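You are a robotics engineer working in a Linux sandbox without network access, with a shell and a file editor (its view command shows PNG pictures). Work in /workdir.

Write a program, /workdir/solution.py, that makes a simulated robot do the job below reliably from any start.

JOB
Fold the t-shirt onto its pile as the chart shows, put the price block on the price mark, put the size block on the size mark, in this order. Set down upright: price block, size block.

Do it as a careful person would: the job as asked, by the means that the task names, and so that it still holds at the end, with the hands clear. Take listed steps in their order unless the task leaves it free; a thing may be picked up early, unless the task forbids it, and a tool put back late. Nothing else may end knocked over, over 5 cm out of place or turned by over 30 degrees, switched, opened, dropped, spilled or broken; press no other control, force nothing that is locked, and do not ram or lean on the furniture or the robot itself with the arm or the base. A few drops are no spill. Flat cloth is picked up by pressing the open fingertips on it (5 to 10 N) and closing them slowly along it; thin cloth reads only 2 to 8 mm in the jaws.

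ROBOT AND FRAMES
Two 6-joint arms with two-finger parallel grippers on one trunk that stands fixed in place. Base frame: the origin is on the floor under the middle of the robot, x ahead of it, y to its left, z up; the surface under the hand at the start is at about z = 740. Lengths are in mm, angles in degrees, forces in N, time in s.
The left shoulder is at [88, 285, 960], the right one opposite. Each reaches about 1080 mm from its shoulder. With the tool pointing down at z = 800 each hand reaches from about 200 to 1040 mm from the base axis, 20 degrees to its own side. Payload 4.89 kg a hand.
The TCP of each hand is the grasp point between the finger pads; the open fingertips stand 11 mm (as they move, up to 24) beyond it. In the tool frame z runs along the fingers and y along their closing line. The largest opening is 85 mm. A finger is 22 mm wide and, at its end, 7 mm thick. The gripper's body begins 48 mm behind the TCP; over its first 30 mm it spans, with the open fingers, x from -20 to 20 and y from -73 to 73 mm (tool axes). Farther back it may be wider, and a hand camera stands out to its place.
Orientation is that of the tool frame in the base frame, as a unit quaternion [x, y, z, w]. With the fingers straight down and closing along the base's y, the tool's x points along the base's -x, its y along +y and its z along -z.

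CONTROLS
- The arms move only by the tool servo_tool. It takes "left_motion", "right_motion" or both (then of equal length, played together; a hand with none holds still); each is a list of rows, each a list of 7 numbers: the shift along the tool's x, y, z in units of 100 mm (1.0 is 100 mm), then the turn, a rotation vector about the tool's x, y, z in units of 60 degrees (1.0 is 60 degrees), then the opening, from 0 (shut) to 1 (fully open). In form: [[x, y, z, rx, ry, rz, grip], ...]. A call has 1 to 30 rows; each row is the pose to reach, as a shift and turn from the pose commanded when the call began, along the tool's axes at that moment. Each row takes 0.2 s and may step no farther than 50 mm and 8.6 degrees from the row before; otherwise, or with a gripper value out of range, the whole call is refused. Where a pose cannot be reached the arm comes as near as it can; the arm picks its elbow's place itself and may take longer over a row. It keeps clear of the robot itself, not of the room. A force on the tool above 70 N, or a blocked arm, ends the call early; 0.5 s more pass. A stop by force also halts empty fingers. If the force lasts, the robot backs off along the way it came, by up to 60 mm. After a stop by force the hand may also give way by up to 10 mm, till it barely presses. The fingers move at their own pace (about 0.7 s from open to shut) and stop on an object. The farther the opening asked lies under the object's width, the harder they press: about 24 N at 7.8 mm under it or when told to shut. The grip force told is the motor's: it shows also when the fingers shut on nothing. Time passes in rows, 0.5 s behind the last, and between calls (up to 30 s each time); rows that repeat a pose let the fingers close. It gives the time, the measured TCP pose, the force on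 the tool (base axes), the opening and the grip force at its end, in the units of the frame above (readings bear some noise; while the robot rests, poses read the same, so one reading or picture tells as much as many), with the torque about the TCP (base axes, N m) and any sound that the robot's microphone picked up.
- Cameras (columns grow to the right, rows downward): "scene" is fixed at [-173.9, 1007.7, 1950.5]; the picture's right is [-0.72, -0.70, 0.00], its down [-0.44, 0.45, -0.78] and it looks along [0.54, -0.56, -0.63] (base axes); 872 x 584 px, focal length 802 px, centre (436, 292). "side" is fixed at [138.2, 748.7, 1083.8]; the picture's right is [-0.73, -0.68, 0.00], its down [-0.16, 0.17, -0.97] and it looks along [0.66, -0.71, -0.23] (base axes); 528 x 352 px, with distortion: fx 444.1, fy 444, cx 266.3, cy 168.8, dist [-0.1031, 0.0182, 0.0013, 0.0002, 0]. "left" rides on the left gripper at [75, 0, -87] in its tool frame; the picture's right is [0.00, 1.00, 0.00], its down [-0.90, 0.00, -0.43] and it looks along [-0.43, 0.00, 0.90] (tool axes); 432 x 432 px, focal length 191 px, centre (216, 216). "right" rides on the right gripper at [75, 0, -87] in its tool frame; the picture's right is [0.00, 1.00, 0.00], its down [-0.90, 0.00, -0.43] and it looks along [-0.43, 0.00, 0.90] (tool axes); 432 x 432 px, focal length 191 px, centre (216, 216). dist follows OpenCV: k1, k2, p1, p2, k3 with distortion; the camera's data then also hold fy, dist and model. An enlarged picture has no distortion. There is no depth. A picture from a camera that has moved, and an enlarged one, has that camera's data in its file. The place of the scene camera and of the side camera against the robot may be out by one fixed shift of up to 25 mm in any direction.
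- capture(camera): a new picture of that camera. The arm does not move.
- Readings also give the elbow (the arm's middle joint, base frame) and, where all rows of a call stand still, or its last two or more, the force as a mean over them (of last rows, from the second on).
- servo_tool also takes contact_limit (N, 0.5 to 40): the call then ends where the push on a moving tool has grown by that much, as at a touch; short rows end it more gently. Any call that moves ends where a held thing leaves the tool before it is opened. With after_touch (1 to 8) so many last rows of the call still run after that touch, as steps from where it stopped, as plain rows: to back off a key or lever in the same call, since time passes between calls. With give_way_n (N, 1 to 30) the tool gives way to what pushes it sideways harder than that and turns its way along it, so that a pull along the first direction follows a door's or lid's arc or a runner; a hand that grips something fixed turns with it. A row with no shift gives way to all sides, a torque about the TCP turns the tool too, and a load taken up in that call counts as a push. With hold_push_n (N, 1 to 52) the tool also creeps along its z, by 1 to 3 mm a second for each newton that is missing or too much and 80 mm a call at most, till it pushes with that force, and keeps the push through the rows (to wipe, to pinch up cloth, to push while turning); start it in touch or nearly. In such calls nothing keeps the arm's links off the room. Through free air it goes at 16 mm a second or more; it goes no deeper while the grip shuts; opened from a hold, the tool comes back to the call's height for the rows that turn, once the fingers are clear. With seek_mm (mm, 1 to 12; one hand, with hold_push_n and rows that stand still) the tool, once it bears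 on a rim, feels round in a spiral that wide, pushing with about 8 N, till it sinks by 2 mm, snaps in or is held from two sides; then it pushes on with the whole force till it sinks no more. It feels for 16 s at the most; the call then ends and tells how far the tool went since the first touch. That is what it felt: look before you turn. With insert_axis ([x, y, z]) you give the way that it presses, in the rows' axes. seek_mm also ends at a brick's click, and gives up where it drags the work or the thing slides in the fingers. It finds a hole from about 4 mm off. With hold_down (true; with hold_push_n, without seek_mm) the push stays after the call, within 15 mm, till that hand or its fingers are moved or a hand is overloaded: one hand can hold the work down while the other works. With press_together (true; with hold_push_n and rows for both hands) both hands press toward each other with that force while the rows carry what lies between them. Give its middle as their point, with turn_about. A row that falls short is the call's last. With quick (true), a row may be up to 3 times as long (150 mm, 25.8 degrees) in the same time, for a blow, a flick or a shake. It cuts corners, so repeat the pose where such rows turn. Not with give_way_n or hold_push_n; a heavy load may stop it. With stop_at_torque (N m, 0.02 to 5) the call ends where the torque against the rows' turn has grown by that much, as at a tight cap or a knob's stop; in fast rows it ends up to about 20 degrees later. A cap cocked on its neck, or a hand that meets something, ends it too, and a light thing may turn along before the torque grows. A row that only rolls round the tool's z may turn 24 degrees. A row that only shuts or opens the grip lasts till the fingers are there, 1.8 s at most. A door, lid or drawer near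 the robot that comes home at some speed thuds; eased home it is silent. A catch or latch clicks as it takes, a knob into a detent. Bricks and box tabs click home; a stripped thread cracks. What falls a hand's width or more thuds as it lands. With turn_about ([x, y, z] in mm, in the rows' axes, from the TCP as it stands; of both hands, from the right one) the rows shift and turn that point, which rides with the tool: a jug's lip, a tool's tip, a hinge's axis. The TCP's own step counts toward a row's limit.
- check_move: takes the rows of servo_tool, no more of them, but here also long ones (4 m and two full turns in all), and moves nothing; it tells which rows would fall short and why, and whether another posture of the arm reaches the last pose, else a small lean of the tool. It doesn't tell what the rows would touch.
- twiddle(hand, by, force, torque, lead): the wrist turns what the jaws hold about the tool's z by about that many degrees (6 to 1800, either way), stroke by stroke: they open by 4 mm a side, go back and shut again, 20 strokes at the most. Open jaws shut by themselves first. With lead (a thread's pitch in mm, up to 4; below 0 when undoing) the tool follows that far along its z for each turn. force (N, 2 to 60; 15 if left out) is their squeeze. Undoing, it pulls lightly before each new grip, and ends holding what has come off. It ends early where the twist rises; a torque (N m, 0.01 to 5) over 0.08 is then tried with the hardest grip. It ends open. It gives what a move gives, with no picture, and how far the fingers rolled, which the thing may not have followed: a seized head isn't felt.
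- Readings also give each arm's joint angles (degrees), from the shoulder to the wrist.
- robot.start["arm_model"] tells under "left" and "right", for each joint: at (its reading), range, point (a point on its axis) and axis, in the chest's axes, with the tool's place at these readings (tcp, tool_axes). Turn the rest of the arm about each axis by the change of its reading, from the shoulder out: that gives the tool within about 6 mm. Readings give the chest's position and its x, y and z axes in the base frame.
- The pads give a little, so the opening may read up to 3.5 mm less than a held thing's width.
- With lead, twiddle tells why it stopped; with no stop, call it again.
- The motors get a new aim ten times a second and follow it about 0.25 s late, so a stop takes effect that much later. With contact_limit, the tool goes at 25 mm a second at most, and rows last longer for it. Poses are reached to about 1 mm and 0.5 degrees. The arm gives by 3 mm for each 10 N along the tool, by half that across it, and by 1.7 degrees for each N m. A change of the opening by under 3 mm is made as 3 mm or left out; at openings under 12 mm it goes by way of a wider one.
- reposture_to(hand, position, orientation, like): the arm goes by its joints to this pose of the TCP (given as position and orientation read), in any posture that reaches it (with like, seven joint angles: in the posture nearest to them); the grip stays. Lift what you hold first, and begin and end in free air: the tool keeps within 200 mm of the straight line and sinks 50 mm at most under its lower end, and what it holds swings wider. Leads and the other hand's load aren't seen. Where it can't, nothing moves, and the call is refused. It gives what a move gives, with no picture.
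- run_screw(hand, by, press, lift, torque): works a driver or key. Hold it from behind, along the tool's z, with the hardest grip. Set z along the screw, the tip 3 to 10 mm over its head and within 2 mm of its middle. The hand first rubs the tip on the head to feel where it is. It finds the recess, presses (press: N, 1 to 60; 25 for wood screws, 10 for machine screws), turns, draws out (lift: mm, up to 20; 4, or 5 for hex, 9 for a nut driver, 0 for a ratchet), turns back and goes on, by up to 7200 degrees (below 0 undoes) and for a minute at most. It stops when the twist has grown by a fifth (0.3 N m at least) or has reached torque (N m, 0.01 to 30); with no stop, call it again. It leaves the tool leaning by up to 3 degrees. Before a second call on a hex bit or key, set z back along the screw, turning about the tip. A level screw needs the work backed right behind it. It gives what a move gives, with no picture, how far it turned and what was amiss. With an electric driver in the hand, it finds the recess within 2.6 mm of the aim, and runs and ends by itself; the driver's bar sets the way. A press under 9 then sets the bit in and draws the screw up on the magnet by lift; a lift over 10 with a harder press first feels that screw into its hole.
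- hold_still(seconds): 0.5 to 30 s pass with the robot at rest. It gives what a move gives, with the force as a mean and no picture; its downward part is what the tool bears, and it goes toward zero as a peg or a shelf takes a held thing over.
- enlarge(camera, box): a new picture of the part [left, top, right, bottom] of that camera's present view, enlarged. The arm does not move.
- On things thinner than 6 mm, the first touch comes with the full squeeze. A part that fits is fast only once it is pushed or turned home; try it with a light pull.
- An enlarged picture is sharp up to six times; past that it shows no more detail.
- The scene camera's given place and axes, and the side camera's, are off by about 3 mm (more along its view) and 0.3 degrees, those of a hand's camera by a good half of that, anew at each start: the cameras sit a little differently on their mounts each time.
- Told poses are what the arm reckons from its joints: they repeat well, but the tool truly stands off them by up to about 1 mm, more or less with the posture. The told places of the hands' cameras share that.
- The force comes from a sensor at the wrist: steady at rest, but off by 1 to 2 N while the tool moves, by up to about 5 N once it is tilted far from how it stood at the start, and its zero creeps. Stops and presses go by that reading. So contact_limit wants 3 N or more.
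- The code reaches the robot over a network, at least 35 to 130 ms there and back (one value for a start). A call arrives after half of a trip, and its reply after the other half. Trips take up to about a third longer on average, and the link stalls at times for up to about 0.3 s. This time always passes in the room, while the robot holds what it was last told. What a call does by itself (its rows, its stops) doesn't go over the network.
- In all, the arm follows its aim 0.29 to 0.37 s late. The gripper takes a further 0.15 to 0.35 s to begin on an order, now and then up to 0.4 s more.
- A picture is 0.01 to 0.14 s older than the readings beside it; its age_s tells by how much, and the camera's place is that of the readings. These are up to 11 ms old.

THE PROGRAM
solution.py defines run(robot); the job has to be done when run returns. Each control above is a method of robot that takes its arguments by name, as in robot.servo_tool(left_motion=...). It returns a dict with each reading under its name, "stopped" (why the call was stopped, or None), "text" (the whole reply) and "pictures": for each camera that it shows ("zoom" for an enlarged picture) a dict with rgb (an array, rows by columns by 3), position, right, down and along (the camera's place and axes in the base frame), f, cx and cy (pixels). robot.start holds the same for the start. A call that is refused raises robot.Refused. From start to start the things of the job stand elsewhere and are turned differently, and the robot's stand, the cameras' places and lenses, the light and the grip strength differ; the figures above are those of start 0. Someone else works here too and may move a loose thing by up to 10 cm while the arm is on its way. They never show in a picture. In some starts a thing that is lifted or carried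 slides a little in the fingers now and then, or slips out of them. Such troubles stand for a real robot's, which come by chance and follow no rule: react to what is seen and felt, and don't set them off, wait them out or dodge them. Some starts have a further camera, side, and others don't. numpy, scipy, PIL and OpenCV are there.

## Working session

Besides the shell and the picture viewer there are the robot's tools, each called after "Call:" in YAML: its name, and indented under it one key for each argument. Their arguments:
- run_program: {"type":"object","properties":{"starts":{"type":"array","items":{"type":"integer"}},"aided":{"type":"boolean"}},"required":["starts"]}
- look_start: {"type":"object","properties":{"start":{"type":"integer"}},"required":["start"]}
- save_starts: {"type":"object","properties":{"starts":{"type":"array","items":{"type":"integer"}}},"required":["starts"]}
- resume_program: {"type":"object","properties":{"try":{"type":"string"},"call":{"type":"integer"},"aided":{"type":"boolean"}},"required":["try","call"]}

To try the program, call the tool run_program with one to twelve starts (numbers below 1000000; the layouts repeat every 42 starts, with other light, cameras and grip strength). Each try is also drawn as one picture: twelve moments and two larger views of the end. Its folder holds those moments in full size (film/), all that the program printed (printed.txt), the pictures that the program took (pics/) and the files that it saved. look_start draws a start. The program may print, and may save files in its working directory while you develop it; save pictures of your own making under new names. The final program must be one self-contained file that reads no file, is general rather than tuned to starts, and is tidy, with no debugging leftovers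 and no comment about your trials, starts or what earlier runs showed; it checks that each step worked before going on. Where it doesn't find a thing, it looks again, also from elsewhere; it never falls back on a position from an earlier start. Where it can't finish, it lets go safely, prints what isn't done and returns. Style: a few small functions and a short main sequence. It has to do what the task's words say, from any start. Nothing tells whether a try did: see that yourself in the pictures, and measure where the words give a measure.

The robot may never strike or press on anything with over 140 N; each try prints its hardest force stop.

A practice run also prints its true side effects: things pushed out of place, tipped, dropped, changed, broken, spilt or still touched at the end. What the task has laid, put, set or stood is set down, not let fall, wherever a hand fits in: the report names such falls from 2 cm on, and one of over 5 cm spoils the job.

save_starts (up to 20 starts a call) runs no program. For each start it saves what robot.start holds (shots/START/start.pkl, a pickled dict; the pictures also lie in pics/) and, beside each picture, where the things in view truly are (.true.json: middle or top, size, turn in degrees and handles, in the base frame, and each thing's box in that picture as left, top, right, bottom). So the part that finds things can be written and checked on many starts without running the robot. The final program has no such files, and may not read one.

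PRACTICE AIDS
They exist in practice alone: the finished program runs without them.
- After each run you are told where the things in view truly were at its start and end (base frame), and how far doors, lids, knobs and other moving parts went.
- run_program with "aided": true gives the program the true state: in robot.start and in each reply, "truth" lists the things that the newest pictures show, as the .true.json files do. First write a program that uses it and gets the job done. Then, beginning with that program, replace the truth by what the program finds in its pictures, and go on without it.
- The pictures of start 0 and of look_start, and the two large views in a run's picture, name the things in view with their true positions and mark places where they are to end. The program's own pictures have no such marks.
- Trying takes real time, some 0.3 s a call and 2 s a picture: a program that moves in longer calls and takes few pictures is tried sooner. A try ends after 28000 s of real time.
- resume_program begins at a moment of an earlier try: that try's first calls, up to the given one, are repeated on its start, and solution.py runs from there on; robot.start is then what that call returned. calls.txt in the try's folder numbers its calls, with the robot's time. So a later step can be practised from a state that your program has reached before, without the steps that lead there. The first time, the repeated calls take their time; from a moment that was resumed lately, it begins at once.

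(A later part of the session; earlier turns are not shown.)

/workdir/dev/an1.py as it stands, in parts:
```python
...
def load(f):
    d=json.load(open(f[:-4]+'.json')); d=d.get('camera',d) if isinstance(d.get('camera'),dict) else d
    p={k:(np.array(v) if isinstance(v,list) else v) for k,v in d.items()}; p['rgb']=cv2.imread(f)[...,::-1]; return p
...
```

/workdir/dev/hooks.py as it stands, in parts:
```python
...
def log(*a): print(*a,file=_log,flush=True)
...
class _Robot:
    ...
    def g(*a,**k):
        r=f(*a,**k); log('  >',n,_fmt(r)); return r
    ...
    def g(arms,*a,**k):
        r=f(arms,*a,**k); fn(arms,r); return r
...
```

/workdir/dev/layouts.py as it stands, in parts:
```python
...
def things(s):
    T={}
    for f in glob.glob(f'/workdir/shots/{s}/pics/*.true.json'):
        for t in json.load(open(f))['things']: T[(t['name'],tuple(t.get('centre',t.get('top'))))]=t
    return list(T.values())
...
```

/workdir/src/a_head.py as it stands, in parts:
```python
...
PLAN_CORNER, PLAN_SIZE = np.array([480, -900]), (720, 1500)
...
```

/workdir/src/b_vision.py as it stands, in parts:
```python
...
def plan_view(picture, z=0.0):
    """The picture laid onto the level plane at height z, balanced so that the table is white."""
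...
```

```bash
cd /workdir; cat src/e_blocks.py src/f_main.py; cat dev/hooks.py
```

```text
# ---------------------------------------------------------------- handling blocks

def hand_points(pose):
    """Points on the outside of the fingers, the gripper's body and its camera."""
    half, tip = pose.opening / 2, finger_length(pose.opening)
    levels = [(11, half + 7, tip), (11, half + 14, tip - 20), (16, half + 26, -25), (20, half + 32, -48)]
    points = [(x * dx, y * dy, z) for dx, dy, z in levels for x in (-1, 0, 1) for y in (-1, 1)]
    points += [(x, y, -48) for x in (-20, 20) for y in (-25, 0, 25)]
    points += [(x, y, -65) for x in (55, 100) for y in (-22, 22)]
    return pose.position + np.array(points) @ pose.rotation.T


def block_points(block, z=0.0):
    return np.array([block(*point, z) for point in rectangle(*BLOCK[:2], step=13)])


def clearance(points, obstacles):
    """The least distance from the points to the obstacles, which are given as (frame, size)."""
    gaps = [np.column_stack([abs(frame.to_local(points)) - np.divide(size[:2], 2), points[:, 2] - TABLE - size[2]])
            for frame, size in obstacles]
    return min((np.linalg.norm(gap.clip(0), axis=1) + gap.max(axis=1).clip(None, 0)).min() for gap in gaps)


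def grasp(block, grip, z=0.0, gap=-OPEN):
    """The pose round a block, with a gap at each pad. grip: the tool's turn against the block, and its tilt."""
    width = BLOCK[0] if grip[0] % 180 else BLOCK[1]
    rotation = tool(block.yaw + grip[0], grip[1])
    position = block(0, 0, z + 14) - rotation[:, 2] * finger_length(width)
    return Pose(position, rotation, np.clip(width + 2 * gap, 0, OPEN))


def plan_grasp(block, mark, pile, obstacles):
    """The grip, and the place as near the mark's centre as there is room for."""
    def lack(points, room):
        return 4 * max(0, room - clearance(points, obstacles))

    def pick_cost(grip):
        pose = grasp(block, grip, gap=11)
        reach = np.linalg.norm((pose.position - 242 * pose.rotation[:, 2])[:2] - ARM_BASE["left"])
        yaw = abs(wrapped(block.yaw + grip[0]))
        return lack(hand_points(pose), 10) + 4 * max(0, reach - 880) + 4 * max(0, yaw - 140) + yaw / 30 + grip[1] / 4

    def place_cost(grip, place):
        return (lack(hand_points(grasp(place, grip, gap=5)), 4) + lack(block_points(place), 1)
                + np.linalg.norm(place.origin - mark.origin) + abs(wrapped(2 * place.yaw - 180)) / 20
                + abs(place.yaw + grip[0] - wrapped(block.yaw + grip[0])) / 60)

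    grips = {(across, tilt): pick_cost((across, tilt)) for across in (0, 90, 180, 270) for tilt in (10, 30)}
    options = [(grip, Frame(mark(-back, aside), yaw - grip[0])) for grip in grips if grips[grip] < min(grips.values()) + 25
               for yaw in (0, pile.yaw, 90, -90) for back in range(0, 29, 2) for aside in (-12, -6, 0, 6, 12)]
    return min(options, key=lambda option: grips[option[0]] + place_cost(*option))


def plan_route(block, place, grip, obstacles):
    """Poses that carry the block to just over its place, no higher than the obstacles ask."""
    start = Frame(block.origin, wrapped(block.yaw + grip[0]) - grip[0])
    corner = Frame((place.origin[0], block.origin[1]), place.yaw)
    for z in (15, BLOCK[2] + 20, PILE[2] + 60):
        for frames in ([start, place], [start, corner, place]):
            passed = [a.toward(b, t) for a, b in zip(frames, frames[1:]) for t in np.linspace(0, 1, 10)]
            room = [clearance(np.vstack([block_points(frame, z), hand_points(grasp(frame, grip, z, 0))]), obstacles)
                    for frame in passed]
            if min(room) > min(12, room[0] - 1, room[-1] - 1) or z > PILE[2]:
                return [grasp(frame, grip, z) for frame in passed[::3]] + [grasp(place, grip, z), grasp(place, grip, 15)]


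def pick_up(arms, name, mark, block, grip):
    """Take the block in the left hand, after a last look from just above it; gives where it stood."""
    arms.approach({"left": [grasp(block, grip, 130, OPEN), grasp(block, grip, 90, OPEN)]})
    seen = find_block(arms.picture("left"), name, mark)
    if seen is None or np.linalg.norm(seen.origin - block.origin) > 10 or abs(wrapped(2 * (seen.yaw - block.yaw))) > 24:
        raise Mishap("the block is no longer where it was")
    block = Frame(seen.origin, block.yaw + wrapped(2 * (seen.yaw - block.yaw)) / 2)
    arms.approach({"left": [grasp(block, grip, z, 11) for z in (90, 60, 35)]})
    arms.move({"left": [grasp(block, grip, 0, 11)]}, step=5, contact_limit=6)
    if arms.reading["stopped"]:
        raise Mishap("the fingers came down on something")
    arms.shift(["left"], 0, opening=0)
    if arms.grip_width("left") < 20:
        raise Mishap("the fingers closed beside the block")
    return block


def put_down(arms, route):
    """Carry the block along the route, lower it till it stands, and draw the hand up."""
    arms.move({"left": route}, step=30)
    arms.shift(["left"], -24 * UP, step=3, contact_limit=4)
    arms.shift(["left"], 0, opening=arms.grip_width("left") + 11)
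    arms.shift(["left"], 120 * UP)


def set_block(arms, name, marks, pile, places):
    """See to it that a block stands on its mark. places holds where each block was last set down."""
    def finder(picture):
        if name in places and stands_at(picture, name, places[name]):
            return places[name], []
        block = find_block(picture, name, marks[name])
        others = [find_block(picture, other, marks[other]) or places.get(other) for other in marks if other != name]
        return None if block is None else (block, [(other, BLOCK) for other in others if other])

    near = places.get(name, marks["price"].moved(140, 100)).origin
    for _ in range(TRIES):
        block, others = arms.find(f"the {name} block", finder, "left", near, 300)
        if block is places.get(name):
            return
        obstacles = [(pile, (*PILE[:2], PILE[2] + 40))] + others
        grip, places[name] = plan_grasp(block, marks[name], pile, obstacles)
        near = block.origin
        with recovering(arms):
            block = pick_up(arms, name, marks[name], block, grip)
            near = places[name].origin
            put_down(arms, plan_route(block, places[name], grip, obstacles))
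    raise Unfinished(f"the {name} block would not stay on its mark")


# ---------------------------------------------------------------- the job

def survey(arms):
    """The table's near edge, the marks and the pile."""
    def finder(picture):
        marks, pile = {name: find_mark(picture, name) for name in COLOUR}, find_pile(picture)
        return (table_edge(picture), marks, pile) if pile and all(marks.values()) else None

    return arms.find("the pile with its marks", finder, "left", (770, 150), 350)


def run(robot):
    arms = Arms(robot)
    to_do = ["t-shirt", "price block", "size block"]
    try:
        edge, marks, pile = survey(arms)
        pile = fold_shirt(arms, edge, pile)
        to_do.remove("t-shirt")
        places = {}
        for name in ("price", "size", "price"):
            set_block(arms, name, marks, pile, places)
    except (Unfinished, robot.Refused) as trouble:
        print(f"Not done: {', '.join(to_do)} ({trouble})")
        arms.let_go()


# ================= development hooks
import time as _time, sys as _sys
np.set_printoptions(precision=1,suppress=True,linewidth=200)
_log=open('log.txt','w'); _N=[0]; _A=[None]; _T0=_time.time()
def log(*a): print(*a,file=_log,flush=True)
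def _who():
    f=_sys._getframe(2); n=[]
    while f and len(n)<3:
        if f.f_code.co_name[0] not in '_<' and f.f_code.co_name not in('move','play','shift','call'): n.append(f.f_code.co_name)
        f=f.f_back
    return '<'.join(n[:2])
def _fmt(v):
    if isinstance(v,Frame): return f'F({v.origin[0]:.0f},{v.origin[1]:.0f},{v.yaw:.1f})'
    if isinstance(v,(tuple,list)): return '('+' '.join(_fmt(x) for x in v)+')'
    if isinstance(v,np.ndarray): return str(v) if v.size<8 else '..'
    if isinstance(v,dict): return '{}'
    if isinstance(v,float): return f'{v:.1f}'
    return str(v)
class _Robot:
    def __init__(s,r): s.r=r; s.start=r.start; s.Refused=r.Refused; s.truth=None
    def __getattr__(s,k):
        def call(**kw):
            r=getattr(s.r,k)(**kw); _N[0]+=1
            if r.get('truth'):
                s.truth=r['truth']
                for t in s.truth:
                    if t['name']=='orange t-shirt' and (k=='capture' or kw.get('camera')=='side'): log('   truth',t['top_z'],np.array(t['own_corners']).astype(int).tolist(),t['neck'])
            if k!='servo_tool': log(f'[{_N[0]}] {k} {kw.get("camera","")}')
            return r
        return call
_play=Arms.play
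def _play2(s,paths,options):
    try: _play(s,paths,options)
    finally:
        r=s.reading
        log(f"[{_N[0]}] {_who()} t={r['clock']:.0f}",*[f"| {h[0]} {np.array(r[h+'_position']).round().astype(int)} e{np.array(r[h+'_position'])-p[-1].position} F{np.array(r[h+'_contact_force'])} w{r[h+'_grip_width']} f{r[h+'_finger_force']}" for h,p in paths.items()],r['stopped'] or '')
Arms.play=_play2
def _logged(n):
    f=globals()[n]
    def g(*a,**k):
        r=f(*a,**k); log('  >',n,_fmt(r)); return r
    globals()[n]=g
for _n in 'find_shirt find_band find_pile find_mark find_block table_edge stands_at collar_end plan_grasp'.split(): _logged(_n)
def _zoom(arms,hand,k=125,row=168): arms.robot.enlarge(camera=hand,box=[216-k,row-k,216+k,row+k])
def _after(n,fn):
    f=globals()[n]
    def g(arms,*a,**k):
        r=f(arms,*a,**k); fn(arms,r); return r
    globals()[n]=g
def _peek(arms,h,P,yaw,dist=320,tilt=42):
    R=tool(yaw,tilt); ax=turn(R[:,1],8)@R@np.array([-.43,0,.9])
    arms.move({h:[Pose(np.array(P)-dist*ax-R@np.array([75,0,-87.]),R,OPEN)]}); _zoom(arms,h,85,185)
def _pileview(arms,pile):
    p=arms.look('left',pile(60),360)
    find_band(p,pile.moved(-112),72); log('  pile fold end',_fmt(pile.moved(-112)))
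    _peek(arms,'left',pile(0,0,70),pile.yaw-70); _scan(arms,'left',pile,'pile',z0=62)
_after('see_fold',lambda arms,r:(_zoom(arms,'right',140,155),log('  reach',[round(v) for s in(1,-1) for v in side_reach(*r,s).values()])))
def _sb(arms,r):
    if r[1]>300 and abs(r[0].yaw+90)<8: _zoom(arms,'right',125)
    if r[1]<300 and _sys._getframe(2).f_code.co_name!='fold_hem': _zoom(arms,'right',80)
_after('see_band',_sb)
_after('turn_onto_pile',_pileview)
_run=run
def run(robot):
    try: _run(_Robot(robot))
    finally: log('wall',round(_time.time()-_T0))
import pickle as _pk
def _scan(arms,hand,fr,name,half=(135,115),z0=0):
    "three close pictures for a stereo height map"
    pics=[]; C=fr(0,0,z0+15); H=300 if half[0]<150 else 330
    for dx,dy in((0,-75),(-70,0),(0,75)):
        R=tool(0,0); cam=C+[dx-60,dy,H+60]; arms.make_way(hand,Pose(cam-R@[75,0,-87.],R,OPEN))
        d=np.array([fr(a*half[0],s*half[1],z0+15) for a in(-1,1) for s in(-1,1)])-cam
        zz=d@(R@[-.43,0,.9]); px=np.column_stack([216+191*(d@R[:,1])/zz,216+191*(d@(R@[-.9,0,-.43]))/zz]).clip(0,432)
        pics.append(arms.robot.enlarge(camera=hand,box=[int(v) for v in(*px.min(0),*px.max(0))])['pictures']['zoom'])
    _pk.dump(dict(pics=pics,origin=fr.origin,yaw=fr.yaw,half=half,z0=z0),open(f'scan_{_N[0]:03d}_{name}.pkl','wb'))
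_START={(866, -223): 0, (849, -193): 1, (867, -300): 2, (835, -262): 3, (897, -301): 4, (856, -284): 5, (840, -281): 6, (850, -287): 7, (850, -299): 8, (848, -278): 9, (841, -305): 10, (892, -188): 11, (840, -269): 12, (846, -416): 13, (819, -201): 14, (889, -279): 15, (899, -292): 16, (850, -286): 17, (849, -340): 18, (900, -289): 19, (844, -319): 20, (867, -327): 21, (850, -316): 22, (845, -290): 23, (846, -288): 24, (837, -364): 25}
def _shirt(truth): return [t for t in truth if t['name']=='orange t-shirt'][0]
def _no(robot):
    c=_shirt(robot.start['truth'])['centre']; return _START.get((round(c[0]),round(c[1])))
def _band(arms,guess,length,z):
    r=see_band(arms,guess,length,z); t=_shirt(arms.robot.truth)
    log('  BAND',_fmt(r),'top',t['top_z']-740,'corners',np.column_stack([r[0].to_local(t['own_corners']),np.array(t['own_corners'])[:,2]-740]).round().astype(int).tolist(),'neck',r[0].to_local(t['neck']).round()); return r
import json as _json, os as _os
def _shot(arms,P,size=190,cams=('scene','side')):
    for c in cams:
        if c not in _CAM:
            try: _CAM[c]=arms.robot.capture(camera=c)['pictures'][c]
            except Exception: _CAM[c]=None
        p=_CAM[c]
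        if p is None: continue
        d=np.array(P)-p['position']; z=d@p['along']; u=p['cx']+p['f']*(d@p['right'])/z; v=p['cy']+p['f']*(d@p['down'])/z; k=p['f']*size/z
        H,W=p['rgb'].shape[:2]
        arms.robot.enlarge(camera=c,box=[int(max(0,u-k)),int(max(0,v-k)),int(min(W,u+k)),int(min(H,v+k))])
_CAM={}; _RUN=''
def _mid(arms): return (arms.pose['left'].position+arms.pose['right'].position)/2
```

Call:
resume_program:
  try: "032_start5"
  call: 83
  aided: true

```text
start 5: the program ran to its end; ended at 194 s after 24 calls; force stops 0; side effects: none; picture: runs/033_start5/film.png
truly, at the start (base frame, mm): orange t-shirt middle [856.0, -284.0, 742.0], its own corners (two of the hem, then the upper outer ends) [[629.0, -457.0, 742.0], [620.0, -124.0, 742.0], [964.0, -29.0, 742.0], [977.0, -533.0, 743.0]], the middle of its top edge [1059.0, -279.0, 742.0], 100% lying open; price block middle [878.0, 340.0, 757.0], turned 94.0 degrees; price mark top [647.0, 190.0, 740.0], turned -90.0 degrees; size block middle [618.0, 264.0, 757.0], turned -87.0 degrees; size mark top [647.0, 95.0, 740.0], turned -90.0 degrees; folded orange t-shirt middle [806.0, 144.0, 792.0], turned -109.0 degrees; folded orange t-shirt middle [814.0, 137.0, 771.0], turned -108.0 degrees
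truly, at the end (base frame, mm): orange t-shirt middle [797.0, 153.0, 814.0], its own corners (two of the hem, then the upper outer ends) [[906.0, 125.0, 814.0], [875.0, 72.0, 813.0], [814.0, 187.0, 815.0], [786.0, 98.0, 811.0]], the middle of its top edge [892.0, 131.0, 815.0], 28% lying open; price block middle [878.0, 340.0, 757.0], turned 94.0 degrees; price mark top [647.0, 190.0, 740.0], turned -90.0 degrees; size block middle [618.0, 264.0, 757.0], turned -87.0 degrees; size mark top [647.0, 95.0, 740.0], turned -90.0 degrees; folded orange t-shirt middle [806.0, 144.0, 792.0], turned -109.0 degrees; folded orange t-shirt middle [814.0, 137.0, 771.0], turned -108.0 degrees; folded orange t-shirt middle [809.0, 146.0, 750.0], turned -110.0 degrees
```

```bash
cd /workdir; cat runs/033*/log.txt | cut -c1-260
```

```text
[1] make_way<look t=167 | r [ 599 -520 1000] e[-1.4  0.5 -0.5] F[0.2 0.1 0. ] w85.1 f0.2 
[2] make_way<look t=171 | l [ 801  144 1101] e[0.6 0.3 1. ] F[0.6 0.  0.2] w84.8 f0.0 
   truth 836.0 [[904, 124, 815], [874, 71, 813], [815, 182, 816], [780, 96, 811]] [892.0, 119.0, 812.0]
[3] capture left
LAID F(804,140,-24.2) [([806.0, 144.0, 792.0], -109.0), ([814.0, 137.0, 771.0], -108.0), ([809.0, 146.0, 750.0], -110.0)]
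[4] enlarge left
[5] approach<run t=174 | l [810 138 831] e[0.2 0.5 0.7] F[-1.4  0.1 -0.3] w84.8 f0.1 
[6] run t=176 | l [812 137 825] e[ 2.6 -1.  -4.9] F[-2.6  0.9  1.5] w85.1 f1.1 
[7] run t=177 | l [814 141 825] e[-0.3  0.  -0.5] F[-1.9 -0.8  1.7] w85.1 f0.5 
[8] run t=179 | l [814 141 884] e[-0.8  0.2 -1. ] F[-1.1  0.5 -0.9] w84.8 f0.1 
[9] make_way<look t=180 | l [ 799  145 1099] e[-0.9  0.6 -1. ] F[0.  0.3 0.1] w84.8 f0.1 
   truth 834.0 [[904, 125, 815], [875, 71, 812], [815, 182, 815], [781, 96, 811]] [892.0, 121.0, 812.0]
[10] capture left
LAID F(804,140,-24.0) [([806.0, 144.0, 792.0], -109.0), ([814.0, 137.0, 771.0], -108.0), ([809.0, 146.0, 750.0], -110.0)]
[11] enlarge left
[12] approach<run t=183 | l [810 138 830] e[-0.   0.2 -0.4] F[-1.9  0.2 -0.4] w84.8 f0.7 
[13] run t=185 | l [812 137 824] e[ 1.9 -0.2 -6. ] F[-4.   0.8  4.5] w85.1 f1.5 
[14] run t=186 | l [817 148 824] e[ 0.6 -2.1 -0.5] F[-3.2 -1.6  4.2] w85.5 f1.8 
[15] run t=188 | l [817 150 881] e[-0.  -0.1 -2.8] F[-1.7 -0.1 -0.5] w84.8 f0.0 
[16] make_way<look t=190 | l [ 800  144 1100] e[-0.1  0.1 -0.5] F[ 0.3  0.8 -0.2] w84.8 f0.0 
   truth 834.0 [[906, 125, 814], [875, 72, 813], [814, 187, 815], [786, 98, 811]] [892.0, 131.0, 815.0]
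[17] capture left
LAID F(805,139,-23.2) [([806.0, 144.0, 792.0], -109.0), ([814.0, 137.0, 771.0], -108.0), ([809.0, 146.0, 750.0], -110.0)]
[18] enlarge left
[19] make_way<run t=191 | l [ 821   70 1090] e[-0.1  0.6  0.4] F[-0.6  1.   0.3] w84.8 f0.1 
[20] enlarge left
[21] make_way<run t=193 | l [ 751  144 1090] e[ 0.   0.3 -0.5] F[0.4 0.1 0.9] w84.8 f0.0 
[22] enlarge left
[23] make_way<run t=194 | l [ 820  219 1090] e[-0.6  0.4 -0.3] F[0.1 0.  0.2] w84.8 f0.0 
[24] enlarge left
```

View /workdir/runs/033_start5/film.png

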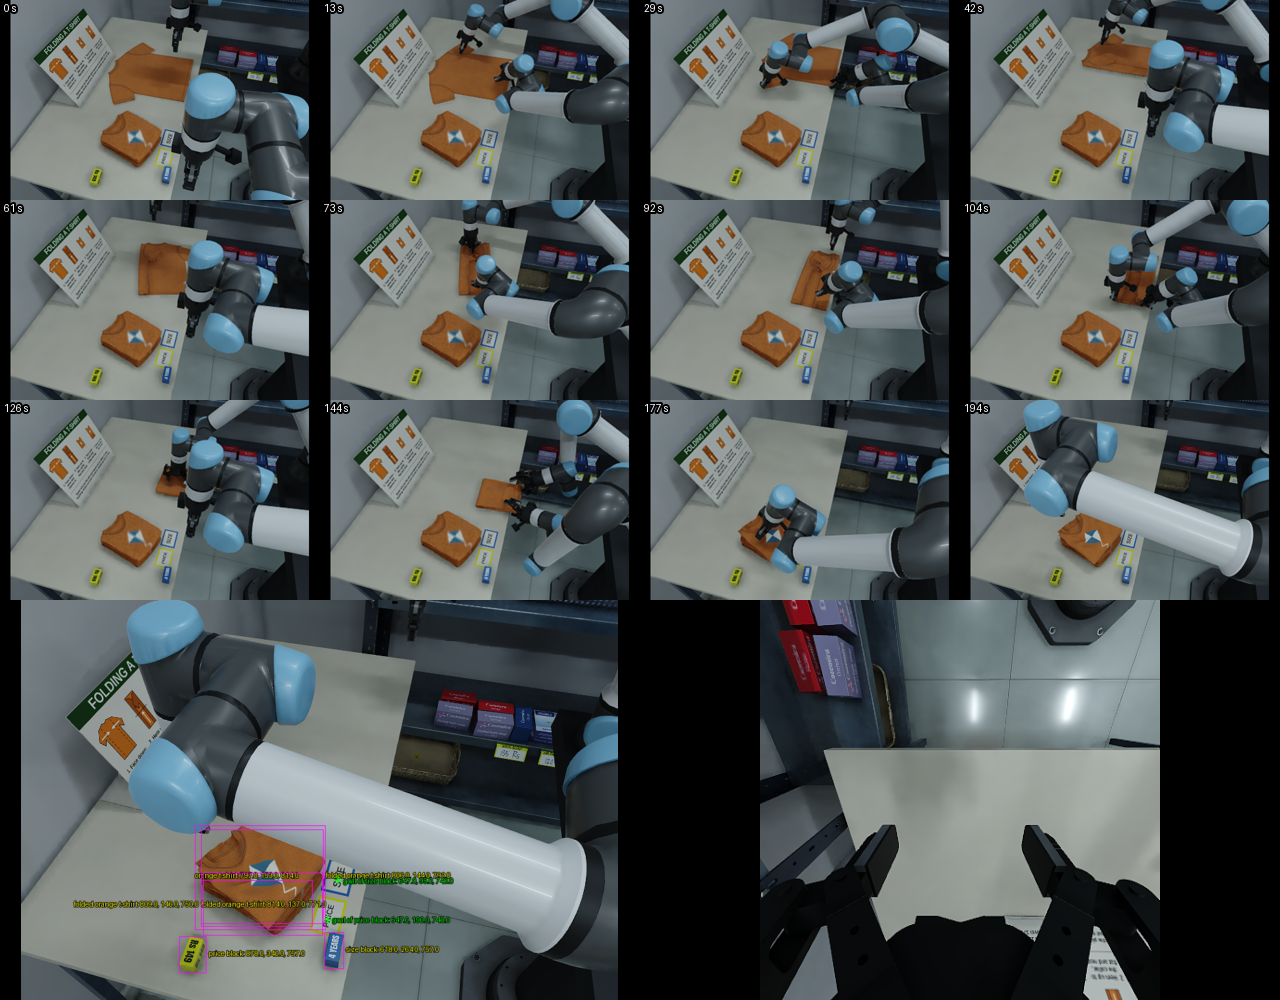

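```bash
cd /workdir; ls runs/033*/pics | tail -20; cat dev/sheet2.py; cat dev/an1.py; cat dev/summ.sh; cat dev/x6.py dev/x7.py
```

```text
111_left.json
111_left.png
112_zoom.json
112_zoom.png
119_left.json
119_left.png
120_zoom.json
120_zoom.png
127_left.json
127_left.png
128_zoom.json
128_zoom.png
130_zoom.json
130_zoom.png
132_zoom.json
132_zoom.png
134_zoom.json
134_zoom.png
import sys,glob,cv2,numpy as np,os
# one row a run: sheet2.py 'runs/031*' '[indices]' [size]
S=int(sys.argv[3]) if len(sys.argv)>3 else 290; rows=[]
for d in sorted(glob.glob(sys.argv[1])):
    fs=sorted(glob.glob(d+'/pics/*zoom.png')); row=[]
    for i in eval(sys.argv[2]):
        c=np.zeros((S,S,3),np.uint8)
        if -len(fs)<=i<len(fs):
            im=cv2.imread(fs[i]); k=S/max(im.shape[:2]); im=cv2.resize(im,None,fx=k,fy=k,interpolation=cv2.INTER_AREA)[:S,:S]
            c[:im.shape[0],:im.shape[1]]=(255*(im/255.)**.8).astype(np.uint8); cv2.putText(c,d.split('start')[-1]+' '+os.path.basename(fs[i])[:3],(4,16),0,.55,(0,255,255),2)
        row.append(c)
    rows.append(np.hstack(row))
cv2.imwrite('/workdir/dev/sheet.png',np.vstack(rows))
import glob,json,re,sys,cv2,numpy as np
g={}; exec(''.join(open(f'/workdir/src/{f}.py').read() for f in('a_head','b_vision')),g); globals().update({k:v for k,v in g.items() if k[0]!='_'})
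def load(f):
    d=json.load(open(f[:-4]+'.json')); d=d.get('camera',d) if isinstance(d.get('camera'),dict) else d
    p={k:(np.array(v) if isinstance(v,list) else v) for k,v in d.items()}; p['rgb']=cv2.imread(f)[...,::-1]; return p
def edges(o,fr):
    a,l=fr.to_local(o).T; L=a.max()
    fl=(a>a.min()+25)&(a<L-45); s=[np.polyfit(a[fl&h],l[fl&h],1) for h in(l>0,l<0)]
    e=(a<a.min()+25)&(abs(l)<70); f=np.polyfit(l[e],a[e],1)
    return np.degrees([s[0][0],s[1][0],-f[0]])+fr.yaw
if __name__=='__main__':
  tiles=[]
  for d in sorted(glob.glob(sys.argv[1])):
    log=open(d+'/log.txt').read(); m=re.findall(r'pile fold end F\(([-\d]+),([-\d]+),([-\d.]+)\)',log)
    if not m: continue
    fold=Frame([float(v) for v in m[0][:2]],float(m[0][2])); pile=fold.moved(112)
    b=re.findall(r'find_band \(F\(([-\d]+),([-\d]+),(-1[78][-\d.]+)\)',log)[-1]; par=Frame([float(v) for v in b[:2]],float(b[2]))
    R=sorted(glob.glob(d+'/pics/*_right.png'))[-1]; n=int(R.split('/')[-1][:3])
    e=edges(cloth_outline(plan_view(load(R),14),par(110)),par)+180
    Z=sorted(glob.glob(d+'/pics/*zoom.png'))[-4]; F=[f for f in sorted(glob.glob(d+'/pics/*_left.png')) if f<Z][-1]; p=load(F)
    plan=plan_view(p,82); mask=ndimage.binary_fill_holes(morph(coloured(plan,'orange'),cv2.MORPH_CLOSE,9)); o=min(patches(morph(mask,cv2.MORPH_OPEN,7),15000),key=lambda o:np.linalg.norm(middle(o)-pile.origin[:2]))
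    fr,sh=fit_shape(o,FOLDED,[pile]); inner=morph(mask,cv2.MORPH_ERODE,15)
    k=morph(inner&~coloured(plan,'orange'),cv2.MORPH_OPEN,7)&filled(pile.to_base(rectangle(170,130))); P=pile.to_local(np.argwhere(k)+PLAN_CORNER); c=P.mean(0); w,v=np.linalg.eigh(np.cov(P.T)); u=v[:,1]*np.sign(v[0,1])
    print(d.split('/')[-1][:3],d.split('start')[-1].ljust(2),'before: sides %.1f %.1f fold %.1f'%tuple(e),'| after: fit',pile.to_local(fr.origin).round(),'%.1f'%(fr.yaw-pile.yaw),'share %.2f'%sh,'edges',(edges(o,fold)-pile.yaw).round(1),'kite',c.round(),'%.1f'%np.degrees(np.arctan2(u[1],u[0])))
    A,S=np.meshgrid(np.arange(140,-140,-1.),np.arange(120,-120,-1.),indexing='ij'); B=pile.to_base(np.stack([A,S],-1))-PLAN_CORNER
    t=cv2.remap((np.clip(plan*.8,0,1)**.8*255).astype(np.uint8),B[...,1].astype(np.float32),B[...,0].astype(np.float32),1)[...,::-1].copy()
    for f_,col in((pile,(255,255,255)),(fr,(255,0,0))): cv2.polylines(t,[(np.array([140,120])-pile.to_local(f_.to_base(FOLDED)))[:,::-1].astype(np.int32)],True,col,1)
    cv2.putText(t,d.split('start')[-1],(3,14),0,.5,(0,0,255),2); tiles.append(t)
  while len(tiles)%5: tiles.append(tiles[0]*0)
  cv2.imwrite('t.png',np.vstack([np.hstack(tiles[i:i+5]) for i in range(0,len(tiles),5)]))
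for d in runs/$1_start*; do echo ${d##*start} $(grep -E "reach|find_band|lay_on_pile.*w[0-9]\.[0-9] |let_go" $d/log.txt | sed 's/.*carry.* w\([0-9.]*\) .* w\([0-9.]*\) .*/w\1,\2/; s/> find_band//; s/.*let_go.*/LETGO/; s/\.[0-9] /\ /g; s/(F(/(/' | uniq | head -14); done
_move=Arms.move
def _move2(s,ways,step=48,**o):
    names=[_sys._getframe(i).f_code.co_name for i in(1,2)]
    _move(s,ways,step,**o)
    if 'lay_on_pile' in names and len(ways['left'])==1:
        _zoom(s,'left',110,230); _zoom(s,'right',110,230)
Arms.move=_move2
def run(robot):
    arms=Arms(_Robot(robot))
    turn_onto_pile(arms,Frame((710,-120),-90),Frame((820,130)),587,-150)
    log('wall',round(_time.time()-_T0))
```

```bash
cd /workdir; python3 dev/sheet2.py 'runs/033*' '[-6,-5,-4]' 480; cd dev; python3 an1.py '../runs/03[12]*'
```

```text
031 10 before: sides 1.6 -1.1 fold 0.7 | after: fit [ 5. -6.] -3.3 share 0.76 edges [ 0.7 -4.7 -2.9] kite [-24.   4.] -8.5
031 19 before: sides -0.3 1.7 fold 1.1 | after: fit [-6. -4.] 4.9 share 0.78 edges [4.8 3.7 2.3] kite [-31.  -4.] 0.3
031 3  before: sides 0.3 1.6 fold -1.5 | after: fit [ 3. -1.] -0.4 share 0.99 edges [ 0.9  1.6 -0.2] kite [-21.   0.] -3.6
031 4  before: sides -0.5 2.8 fold 0.7 | after: fit [-3. 11.] -4.8 share 0.76 edges [-2.8 -3.7 -1.5] kite [-29.   8.] -6.1
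031 6  before: sides 1.2 0.5 fold 1.9 | after: fit [-1. -1.] -2.8 share 0.77 edges [ 1.1 -4.  -3. ] kite [-27.   7.] -9.5
032 11 before: sides 2.5 0.9 fold 2.1 | after: fit [ 1. -0.] 0.4 share 0.97 edges [ 3.4 -1.4 -2.4] kite [-33.  -0.] -1.2
032 13 before: sides 3.8 1.2 fold 1.3 | after: fit [-5.  5.] -1.8 share 0.90 edges [-3.1 -1.8 -2.6] kite [-42.  10.] 0.4
032 17 before: sides 1.5 2.1 fold 0.4 | after: fit [-7.  2.] -2.3 share 1.00 edges [-2.  -2.8 -2.7] kite [-42.   4.] -0.8
032 19 before: sides -0.3 2.6 fold 2.4 | after: fit [-1.  6.] -4.5 share 1.00 edges [-5.8 -5.3 -4.3] kite [-31.  15.] -5.7
032 2  before: sides 1.4 3.0 fold 2.3 | after: fit [-5.  6.] -4.5 share 1.00 edges [-3.2 -5.4  0.4] kite [-32.  10.] -9.9
032 21 before: sides 2.4 2.3 fold 0.9 | after: fit [2. 4.] -6.2 share 0.89 edges [-6.2 -7.7 -5.7] kite [-31.  18.] -7.3
032 25 before: sides 2.0 0.3 fold 1.6 | after: fit [-0.  4.] -4.5 share 1.00 edges [-5.5 -6.9 -2.7] kite [-31.  16.] -1.7
032 5  before: sides 0.8 2.6 fold 2.9 | after: fit [-1. -3.] -6.1 share 0.95 edges [-7.4 -7.1 -6.5] kite [-37.  16.] -12.7
032 8  before: sides 2.3 2.2 fold 1.5 | after: fit [-4.  2.] -3.1 share 0.98 edges [-3.5 -2.2 -3.2] kite [-32.   9.] -3.5
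032 9  before: sides 3.4 1.1 fold 1.8 | after: fit [-2.  1.] -0.1 share 1.00 edges [ 3.3 -0.9  1.1] kite [-29.   2.] -7.2
```

View /workdir/dev/sheet.png

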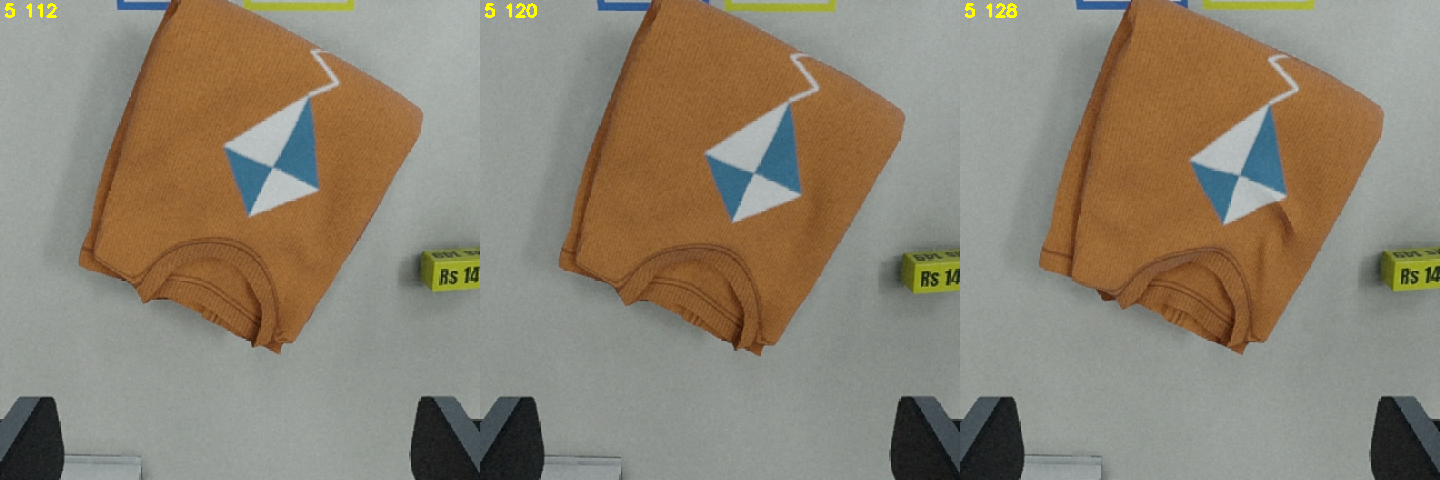

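View /workdir/dev/t.png

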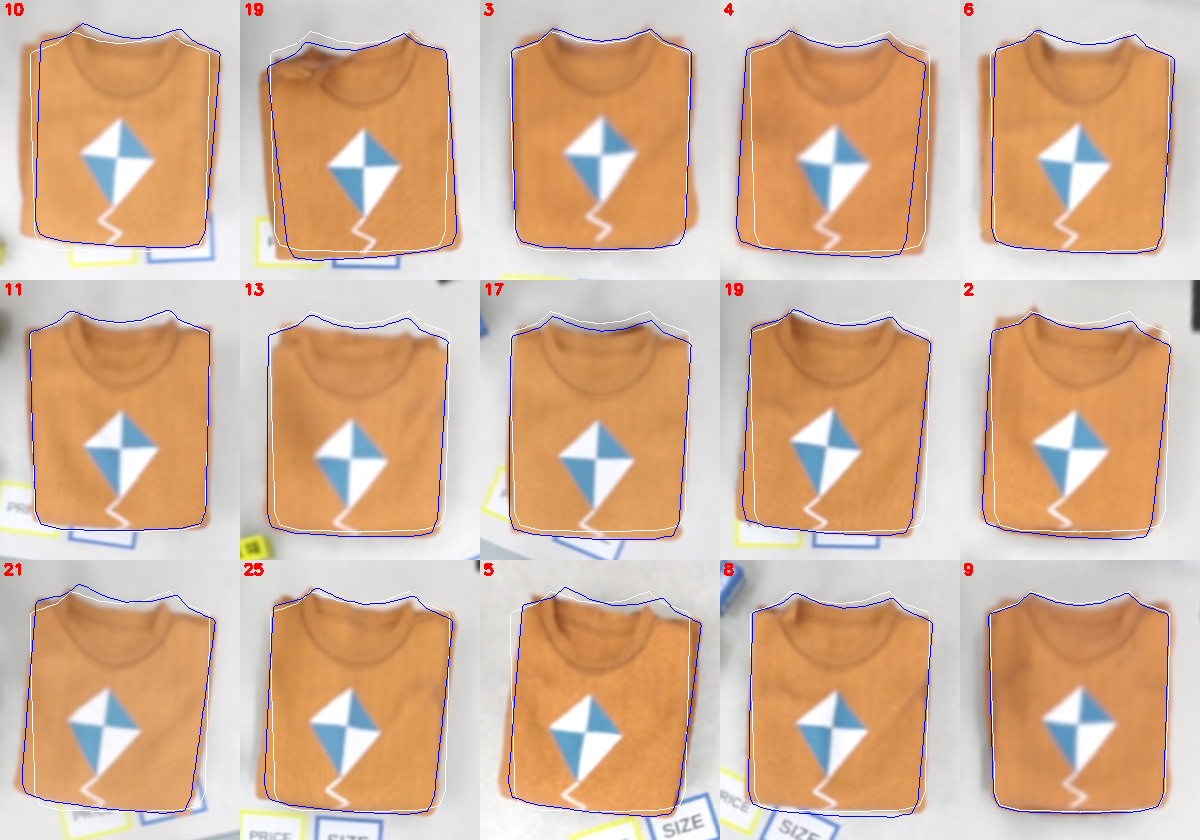

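```bash
cd /workdir; cat > dev/an2.py <<'EOF'
import glob,sys,re
from an1 import *
tiles=[]
for d in sorted(glob.glob(sys.argv[1])):
    F=sorted(glob.glob(d+'/pics/*_left.png'))[-1]; p=load(F); log=open(d+'/log.txt').read()
    m=re.findall(r'find_mark F\(([-\d]+),([-\d]+)',log)[:2]; m=np.array(m,float); c=m.mean(0)
    plan=plan_view(p,0); r,k=(c-PLAN_CORNER).astype(int)
    t=(np.clip(plan[max(0,r-100):r+110,k-130:k+130]*.8,0,1)**.8*255).astype(np.uint8)[::-1,::-1,::-1].copy()
    t=cv2.resize(t,(312,252)); cv2.putText(t,d.split('start')[-1],(3,14),0,.5,(0,0,255),2); tiles.append(t)
    print(d.split('start')[-1],m.tolist(),re.findall(r'plan_grasp (.*)',log))
while len(tiles)%5: tiles.append(tiles[0]*0)
cv2.imwrite('t.png',np.vstack([np.hstack(tiles[i:i+5]) for i in range(0,len(tiles),5)]))
EOF
cd dev; python3 an2.py '../runs/032*'; cat layouts.py | head -40; ls ../shots | head -50
```

```text
11 [[699.0, 288.0], [700.0, 193.0]] ['((270 10) F(699,294,-360.0))', '((90 10) F(699,294,-180.0))', '((270 10) F(680,193,-261.8))']
13 [[647.0, 91.0], [647.0, -3.0]] ['((270 30) F(647,91,-270.0))', '((0 10) F(647,-3,90.0))', '((0 10) F(647,-3,90.0))']
17 [[647.0, 187.0], [647.0, 93.0]] ['((270 10) F(619,193,-270.0))', '((270 10) F(647,93,-247.3))', '((270 10) F(647,93,-247.3))']
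19 [[698.0, 192.0], [699.0, 97.0]] ['((90 10) F(676,192,-90.0))', '((90 10) F(676,192,-90.0))', '((270 10) F(679,97,-269.1))']
2 [[647.0, 140.0], [647.0, 45.0]] ['((270 10) F(648,141,-270.0))', '((0 10) F(647,45,90.0))']
21 [[645.0, 192.0], [645.0, 98.0]] ['((270 10) F(643,192,-283.6))', '((270 10) F(623,104,-283.6))', '((270 10) F(623,104,-283.6))']
25 [[648.0, 91.0], [648.0, -4.0]] ['((270 10) F(649,90,-270.0))', '((270 10) F(648,-5,-270.0))']
5 [[647.0, 188.0], [647.0, 94.0]] ['((270 10) F(647,188,-287.9))', '((270 10) F(647,94,-270.0))']
8 [[648.0, 190.0], [648.0, 96.0]] ['((0 10) F(648,196,-90.0))', '((270 10) F(648,190,-270.0))', '((90 10) F(648,96,-90.0))']
9 [[649.0, 189.0], [649.0, 94.0]] ['((180 10) F(649,189,-270.0))', '((270 10) F(649,94,-270.0))']
import json,glob
def things(s):
    T={}
    for f in glob.glob(f'/workdir/shots/{s}/pics/*.true.json'):
        for t in json.load(open(f))['things']: T[(t['name'],tuple(t.get('centre',t.get('top'))))]=t
    return list(T.values())
if __name__=='__main__':
  for s in range(13,26):
    T=things(s); g=lambda n:[t for t in T if t['name']==n]
    sh=g('orange t-shirt')[0]; p=max(g('folded orange t-shirt') or [{'centre':[0,0,0],'yaw':0}],key=lambda t:t['centre'][2])
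    print(s,'shirt',sh['centre'][:2],'pile',p['centre'],p['yaw']+90,'marks',[t['top'][:2] for t in g('price mark')],[(t['centre'][:2],t['yaw']) for t in g('price block')+g('size block')])
0
1
10
11
12
13
14
15
16
17
18
19
2
20
21
22
23
24
25
3
4
5
6
7
8
9
```

View /workdir/dev/t.png

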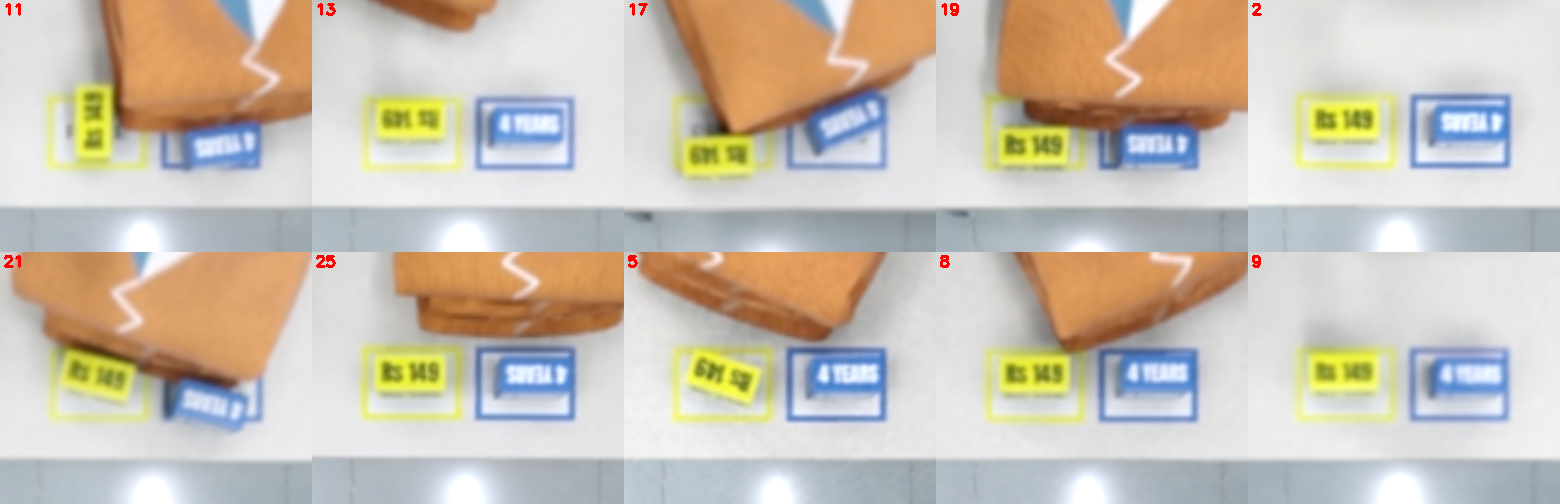

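```bash
cd /workdir/dev; python3 - <<'EOF'
from layouts import things
import numpy as np
for s in range(26):
    T=things(s); g=lambda n:[t for t in T if t['name']==n]
    P=sorted(g('folded orange t-shirt'),key=lambda t:-t['centre'][2])
    print(s,[(*np.round(t['centre'][:2]).astype(int).tolist(),round(t['yaw']+90)) for t in P],[t['top'][:2] for t in g('price mark')])
print(g('price mark'),g('price block'),P[0])
EOF
cat fake2.py
```

```text
0 [(790, 176, 11), (801, 182, 12), (795, 186, 10)] [[647.0, 240.0]]
1 [(847, 211, 4)] [[647.0, 290.0]]
2 [(878, 70, 1), (891, 70, 2), (882, 73, -1)] [[647.0, 140.0]]
3 [(827, 129, 4), (840, 131, 5), (834, 134, 2)] [[647.0, 190.0]]
4 [(880, 131, 4), (892, 134, 5), (886, 137, 2)] [[697.0, 190.0]]
5 [(806, 144, -19), (814, 137, -18)] [[647.0, 190.0]]
6 [(860, 139, 10), (872, 144, 11)] [[647.0, 190.0]]
7 [(854, 158, -9), (864, 149, -8), (858, 154, -10)] [[647.0, 190.0]]
8 [(801, 129, 26), (811, 127, 27), (803, 130, 24)] [[647.0, 190.0]]
9 [(892, 118, 7), (904, 123, 9), (897, 127, 6)] [[647.0, 190.0]]
10 [(761, 161, -3), (772, 157, -2), (765, 160, -5)] [[647.0, 190.0]]
11 [(807, 197, 7), (819, 202, 8)] [[697.0, 290.0]]
12 [(795, 112, 6), (808, 116, 7), (801, 119, 4)] [[647.0, 190.0]]
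13 [] [[647.0, 90.0]]
14 [(773, 166, -6), (783, 160, -5), (777, 164, -7)] [[647.0, 240.0]]
15 [(837, 165, 15)] [[697.0, 240.0]]
16 [] [[697.0, 190.0]]
17 [(766, 144, 22), (777, 143, 23), (769, 147, 21)] [[647.0, 190.0]]
18 [(768, 84, 1), (781, 84, 2), (773, 87, -1)] [[647.0, 140.0]]
19 [(805, 109, 0), (818, 108, 1)] [[697.0, 190.0]]
20 [(811, 144, 2), (824, 145, 3)] [[647.0, 190.0]]
21 [(763, 127, -14)] [[647.0, 190.0]]
22 [(802, 150, 12), (814, 155, 13), (807, 160, 10)] [[647.0, 190.0]]
23 [(833, 136, 15), (845, 139, 16), (838, 145, 14)] [[647.0, 190.0]]
24 [(852, 165, 5), (864, 168, 6), (858, 171, 3)] [[647.0, 190.0]]
25 [(796, 1, 3), (809, 3, 4), (802, 6, 2)] [[647.0, 90.0]]
[{'name': 'price mark', 'top': [647.0, 90.0, 740.0], 'size': [84.0, 62.0], 'yaw': -90.0}] [{'name': 'price block', 'centre': [643.0, 263.0, 757.0], 'size': [55.0, 28.0, 34.0], 'yaw': -48.0, 'tilt': 0, 'foot_top_z': [740.0, 774.0], 'box': [204, 175, 237, 210]}] {'name': 'folded orange t-shirt', 'centre': [796.0, 1.0, 792.0], 'size': [189.0, 229.0, 21.0], 'yaw': -87.0, 'tilt': 0, 'foot_top_z': [782.0, 802.0], 'box': [19, 220, 141, 307]}
import sys,glob; sys.path.insert(0,'/workdir/dev')
from fake import Fake
from layouts import things
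import fake
src=''.join(open(f).read() for f in sorted(glob.glob('/workdir/src/[a-f]_*.py')))
EXTRA={13:((848,90,792),-112)}
def trial(n,blocks_only=False):
    g={}; exec(src,g); np=g['np']; Frame=g['Frame']; T=things(n); get=lambda k:[t for t in T if t['name']==k]
    sh=get('orange t-shirt')[0]; c=np.array(sh['own_corners']); hem=(c[0]+c[1])/2; u=np.array(sh['neck'])-hem
    P=get('folded orange t-shirt')
    p=max(P,key=lambda t:t['centre'][2]) if P else dict(centre=EXTRA.get(n,((830,100,0),0))[0],yaw=EXTRA.get(n,(0,-90))[1])
    st=dict(shirt=Frame(hem,np.degrees(np.arctan2(u[1],u[0]))),crease={1:260.,-1:260.},length=446)
    mk=(get('price mark') or [None])[0]; mk=np.array(mk['top']) if mk else np.array(get('size mark')[0]['top'])+[0,95,0]
    marks={'price':Frame(mk),'size':Frame(mk-[0,95,0])}
    B={k:Frame(get(k+' block')[0]['centre'],get(k+' block')[0]['yaw']) if get(k+' block') else Frame(mk+[150,170,0]) for k in marks}
    g['table_edge']=lambda p:mk[0]-62; g['find_pile']=lambda pic:Frame(p['centre'],p['yaw']+90); g['find_mark']=lambda pic,k:marks[k]
    g['find_shirt']=lambda *a:(st['shirt'],st['shirt'].to_base(g['SHIRT'])); g['side_reach']=lambda s,o,side:dict(left=st['crease'][side],right=st['crease'][side]); g['plan_view']=lambda *a:0; g['cloth_outline']=lambda *a:0; g['stands_at']=lambda p,k,pl:B[k] is pl
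    g['find_band']=lambda *a:(st['shirt'],st['length'],183); g['collar_end']=lambda *a:None; g['find_block']=lambda pic,k,m,*a:B[k]
    def wrap(name,fn):
        f=g[name]
        def w(*a,**k):
            r=f(*a,**k); fn(a,r); return r
        g[name]=w
    wrap('slide',lambda a,r:st.update(shirt=a[1][-1])); wrap('turn_side_over',lambda a,r:st['crease'].update({a[3]:91.}))
    wrap('turn_hem_over',lambda a,r:st.update(shirt=a[1].moved(48),length=228))
    f=Fake(n); out=[]; f.edge=mk[0]-60
    def placed(a,r):
        k=min(B,key=lambda k:np.linalg.norm(B[k].origin-a[0].origin)); B[k]=a[1]; out.append(f'{k} across {a[2]} off {(a[1].origin-marks[k].origin)[:2].round()} yaw {a[1].yaw} z {r[0].position[2]-775:.0f} legs {len(r)-1}')
    wrap('plan_route',placed)
    g['Arms'].grip_width=lambda s,h:40.
    servo=f.servo_tool
    def sv(**k):
        m=len(f.notes); r=servo(**k); fr=sys._getframe(1); names=[]
        while fr: names.append(fr.f_code.co_name); fr=fr.f_back
        if len(f.notes)>m: f.notes[-1]='<'.join([x for x in names if x not in('play','move','shift','w')][:2])+' '+f.notes[-1].split(' q ')[0]
        return r
    f.servo_tool=sv
    if blocks_only: g['fold_shirt']=lambda a,e,p:p
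    g['run'](f)
    print('start',n,'time',round(f.t),'calls',f.n,'pile',p['centre'][:2],p['yaw']+90,'edge',mk[0]-60,'|',' | '.join(out)); 
    for x in f.notes:
        if 'short {}' not in x or int(x.split('clear (')[1].split(',')[0])<int(__import__('os').environ.get('LIM',37)): print('    ',x)
for a in sys.argv[1:]:
    if a!='-b': trial(int(a),'-b' in sys.argv)
```

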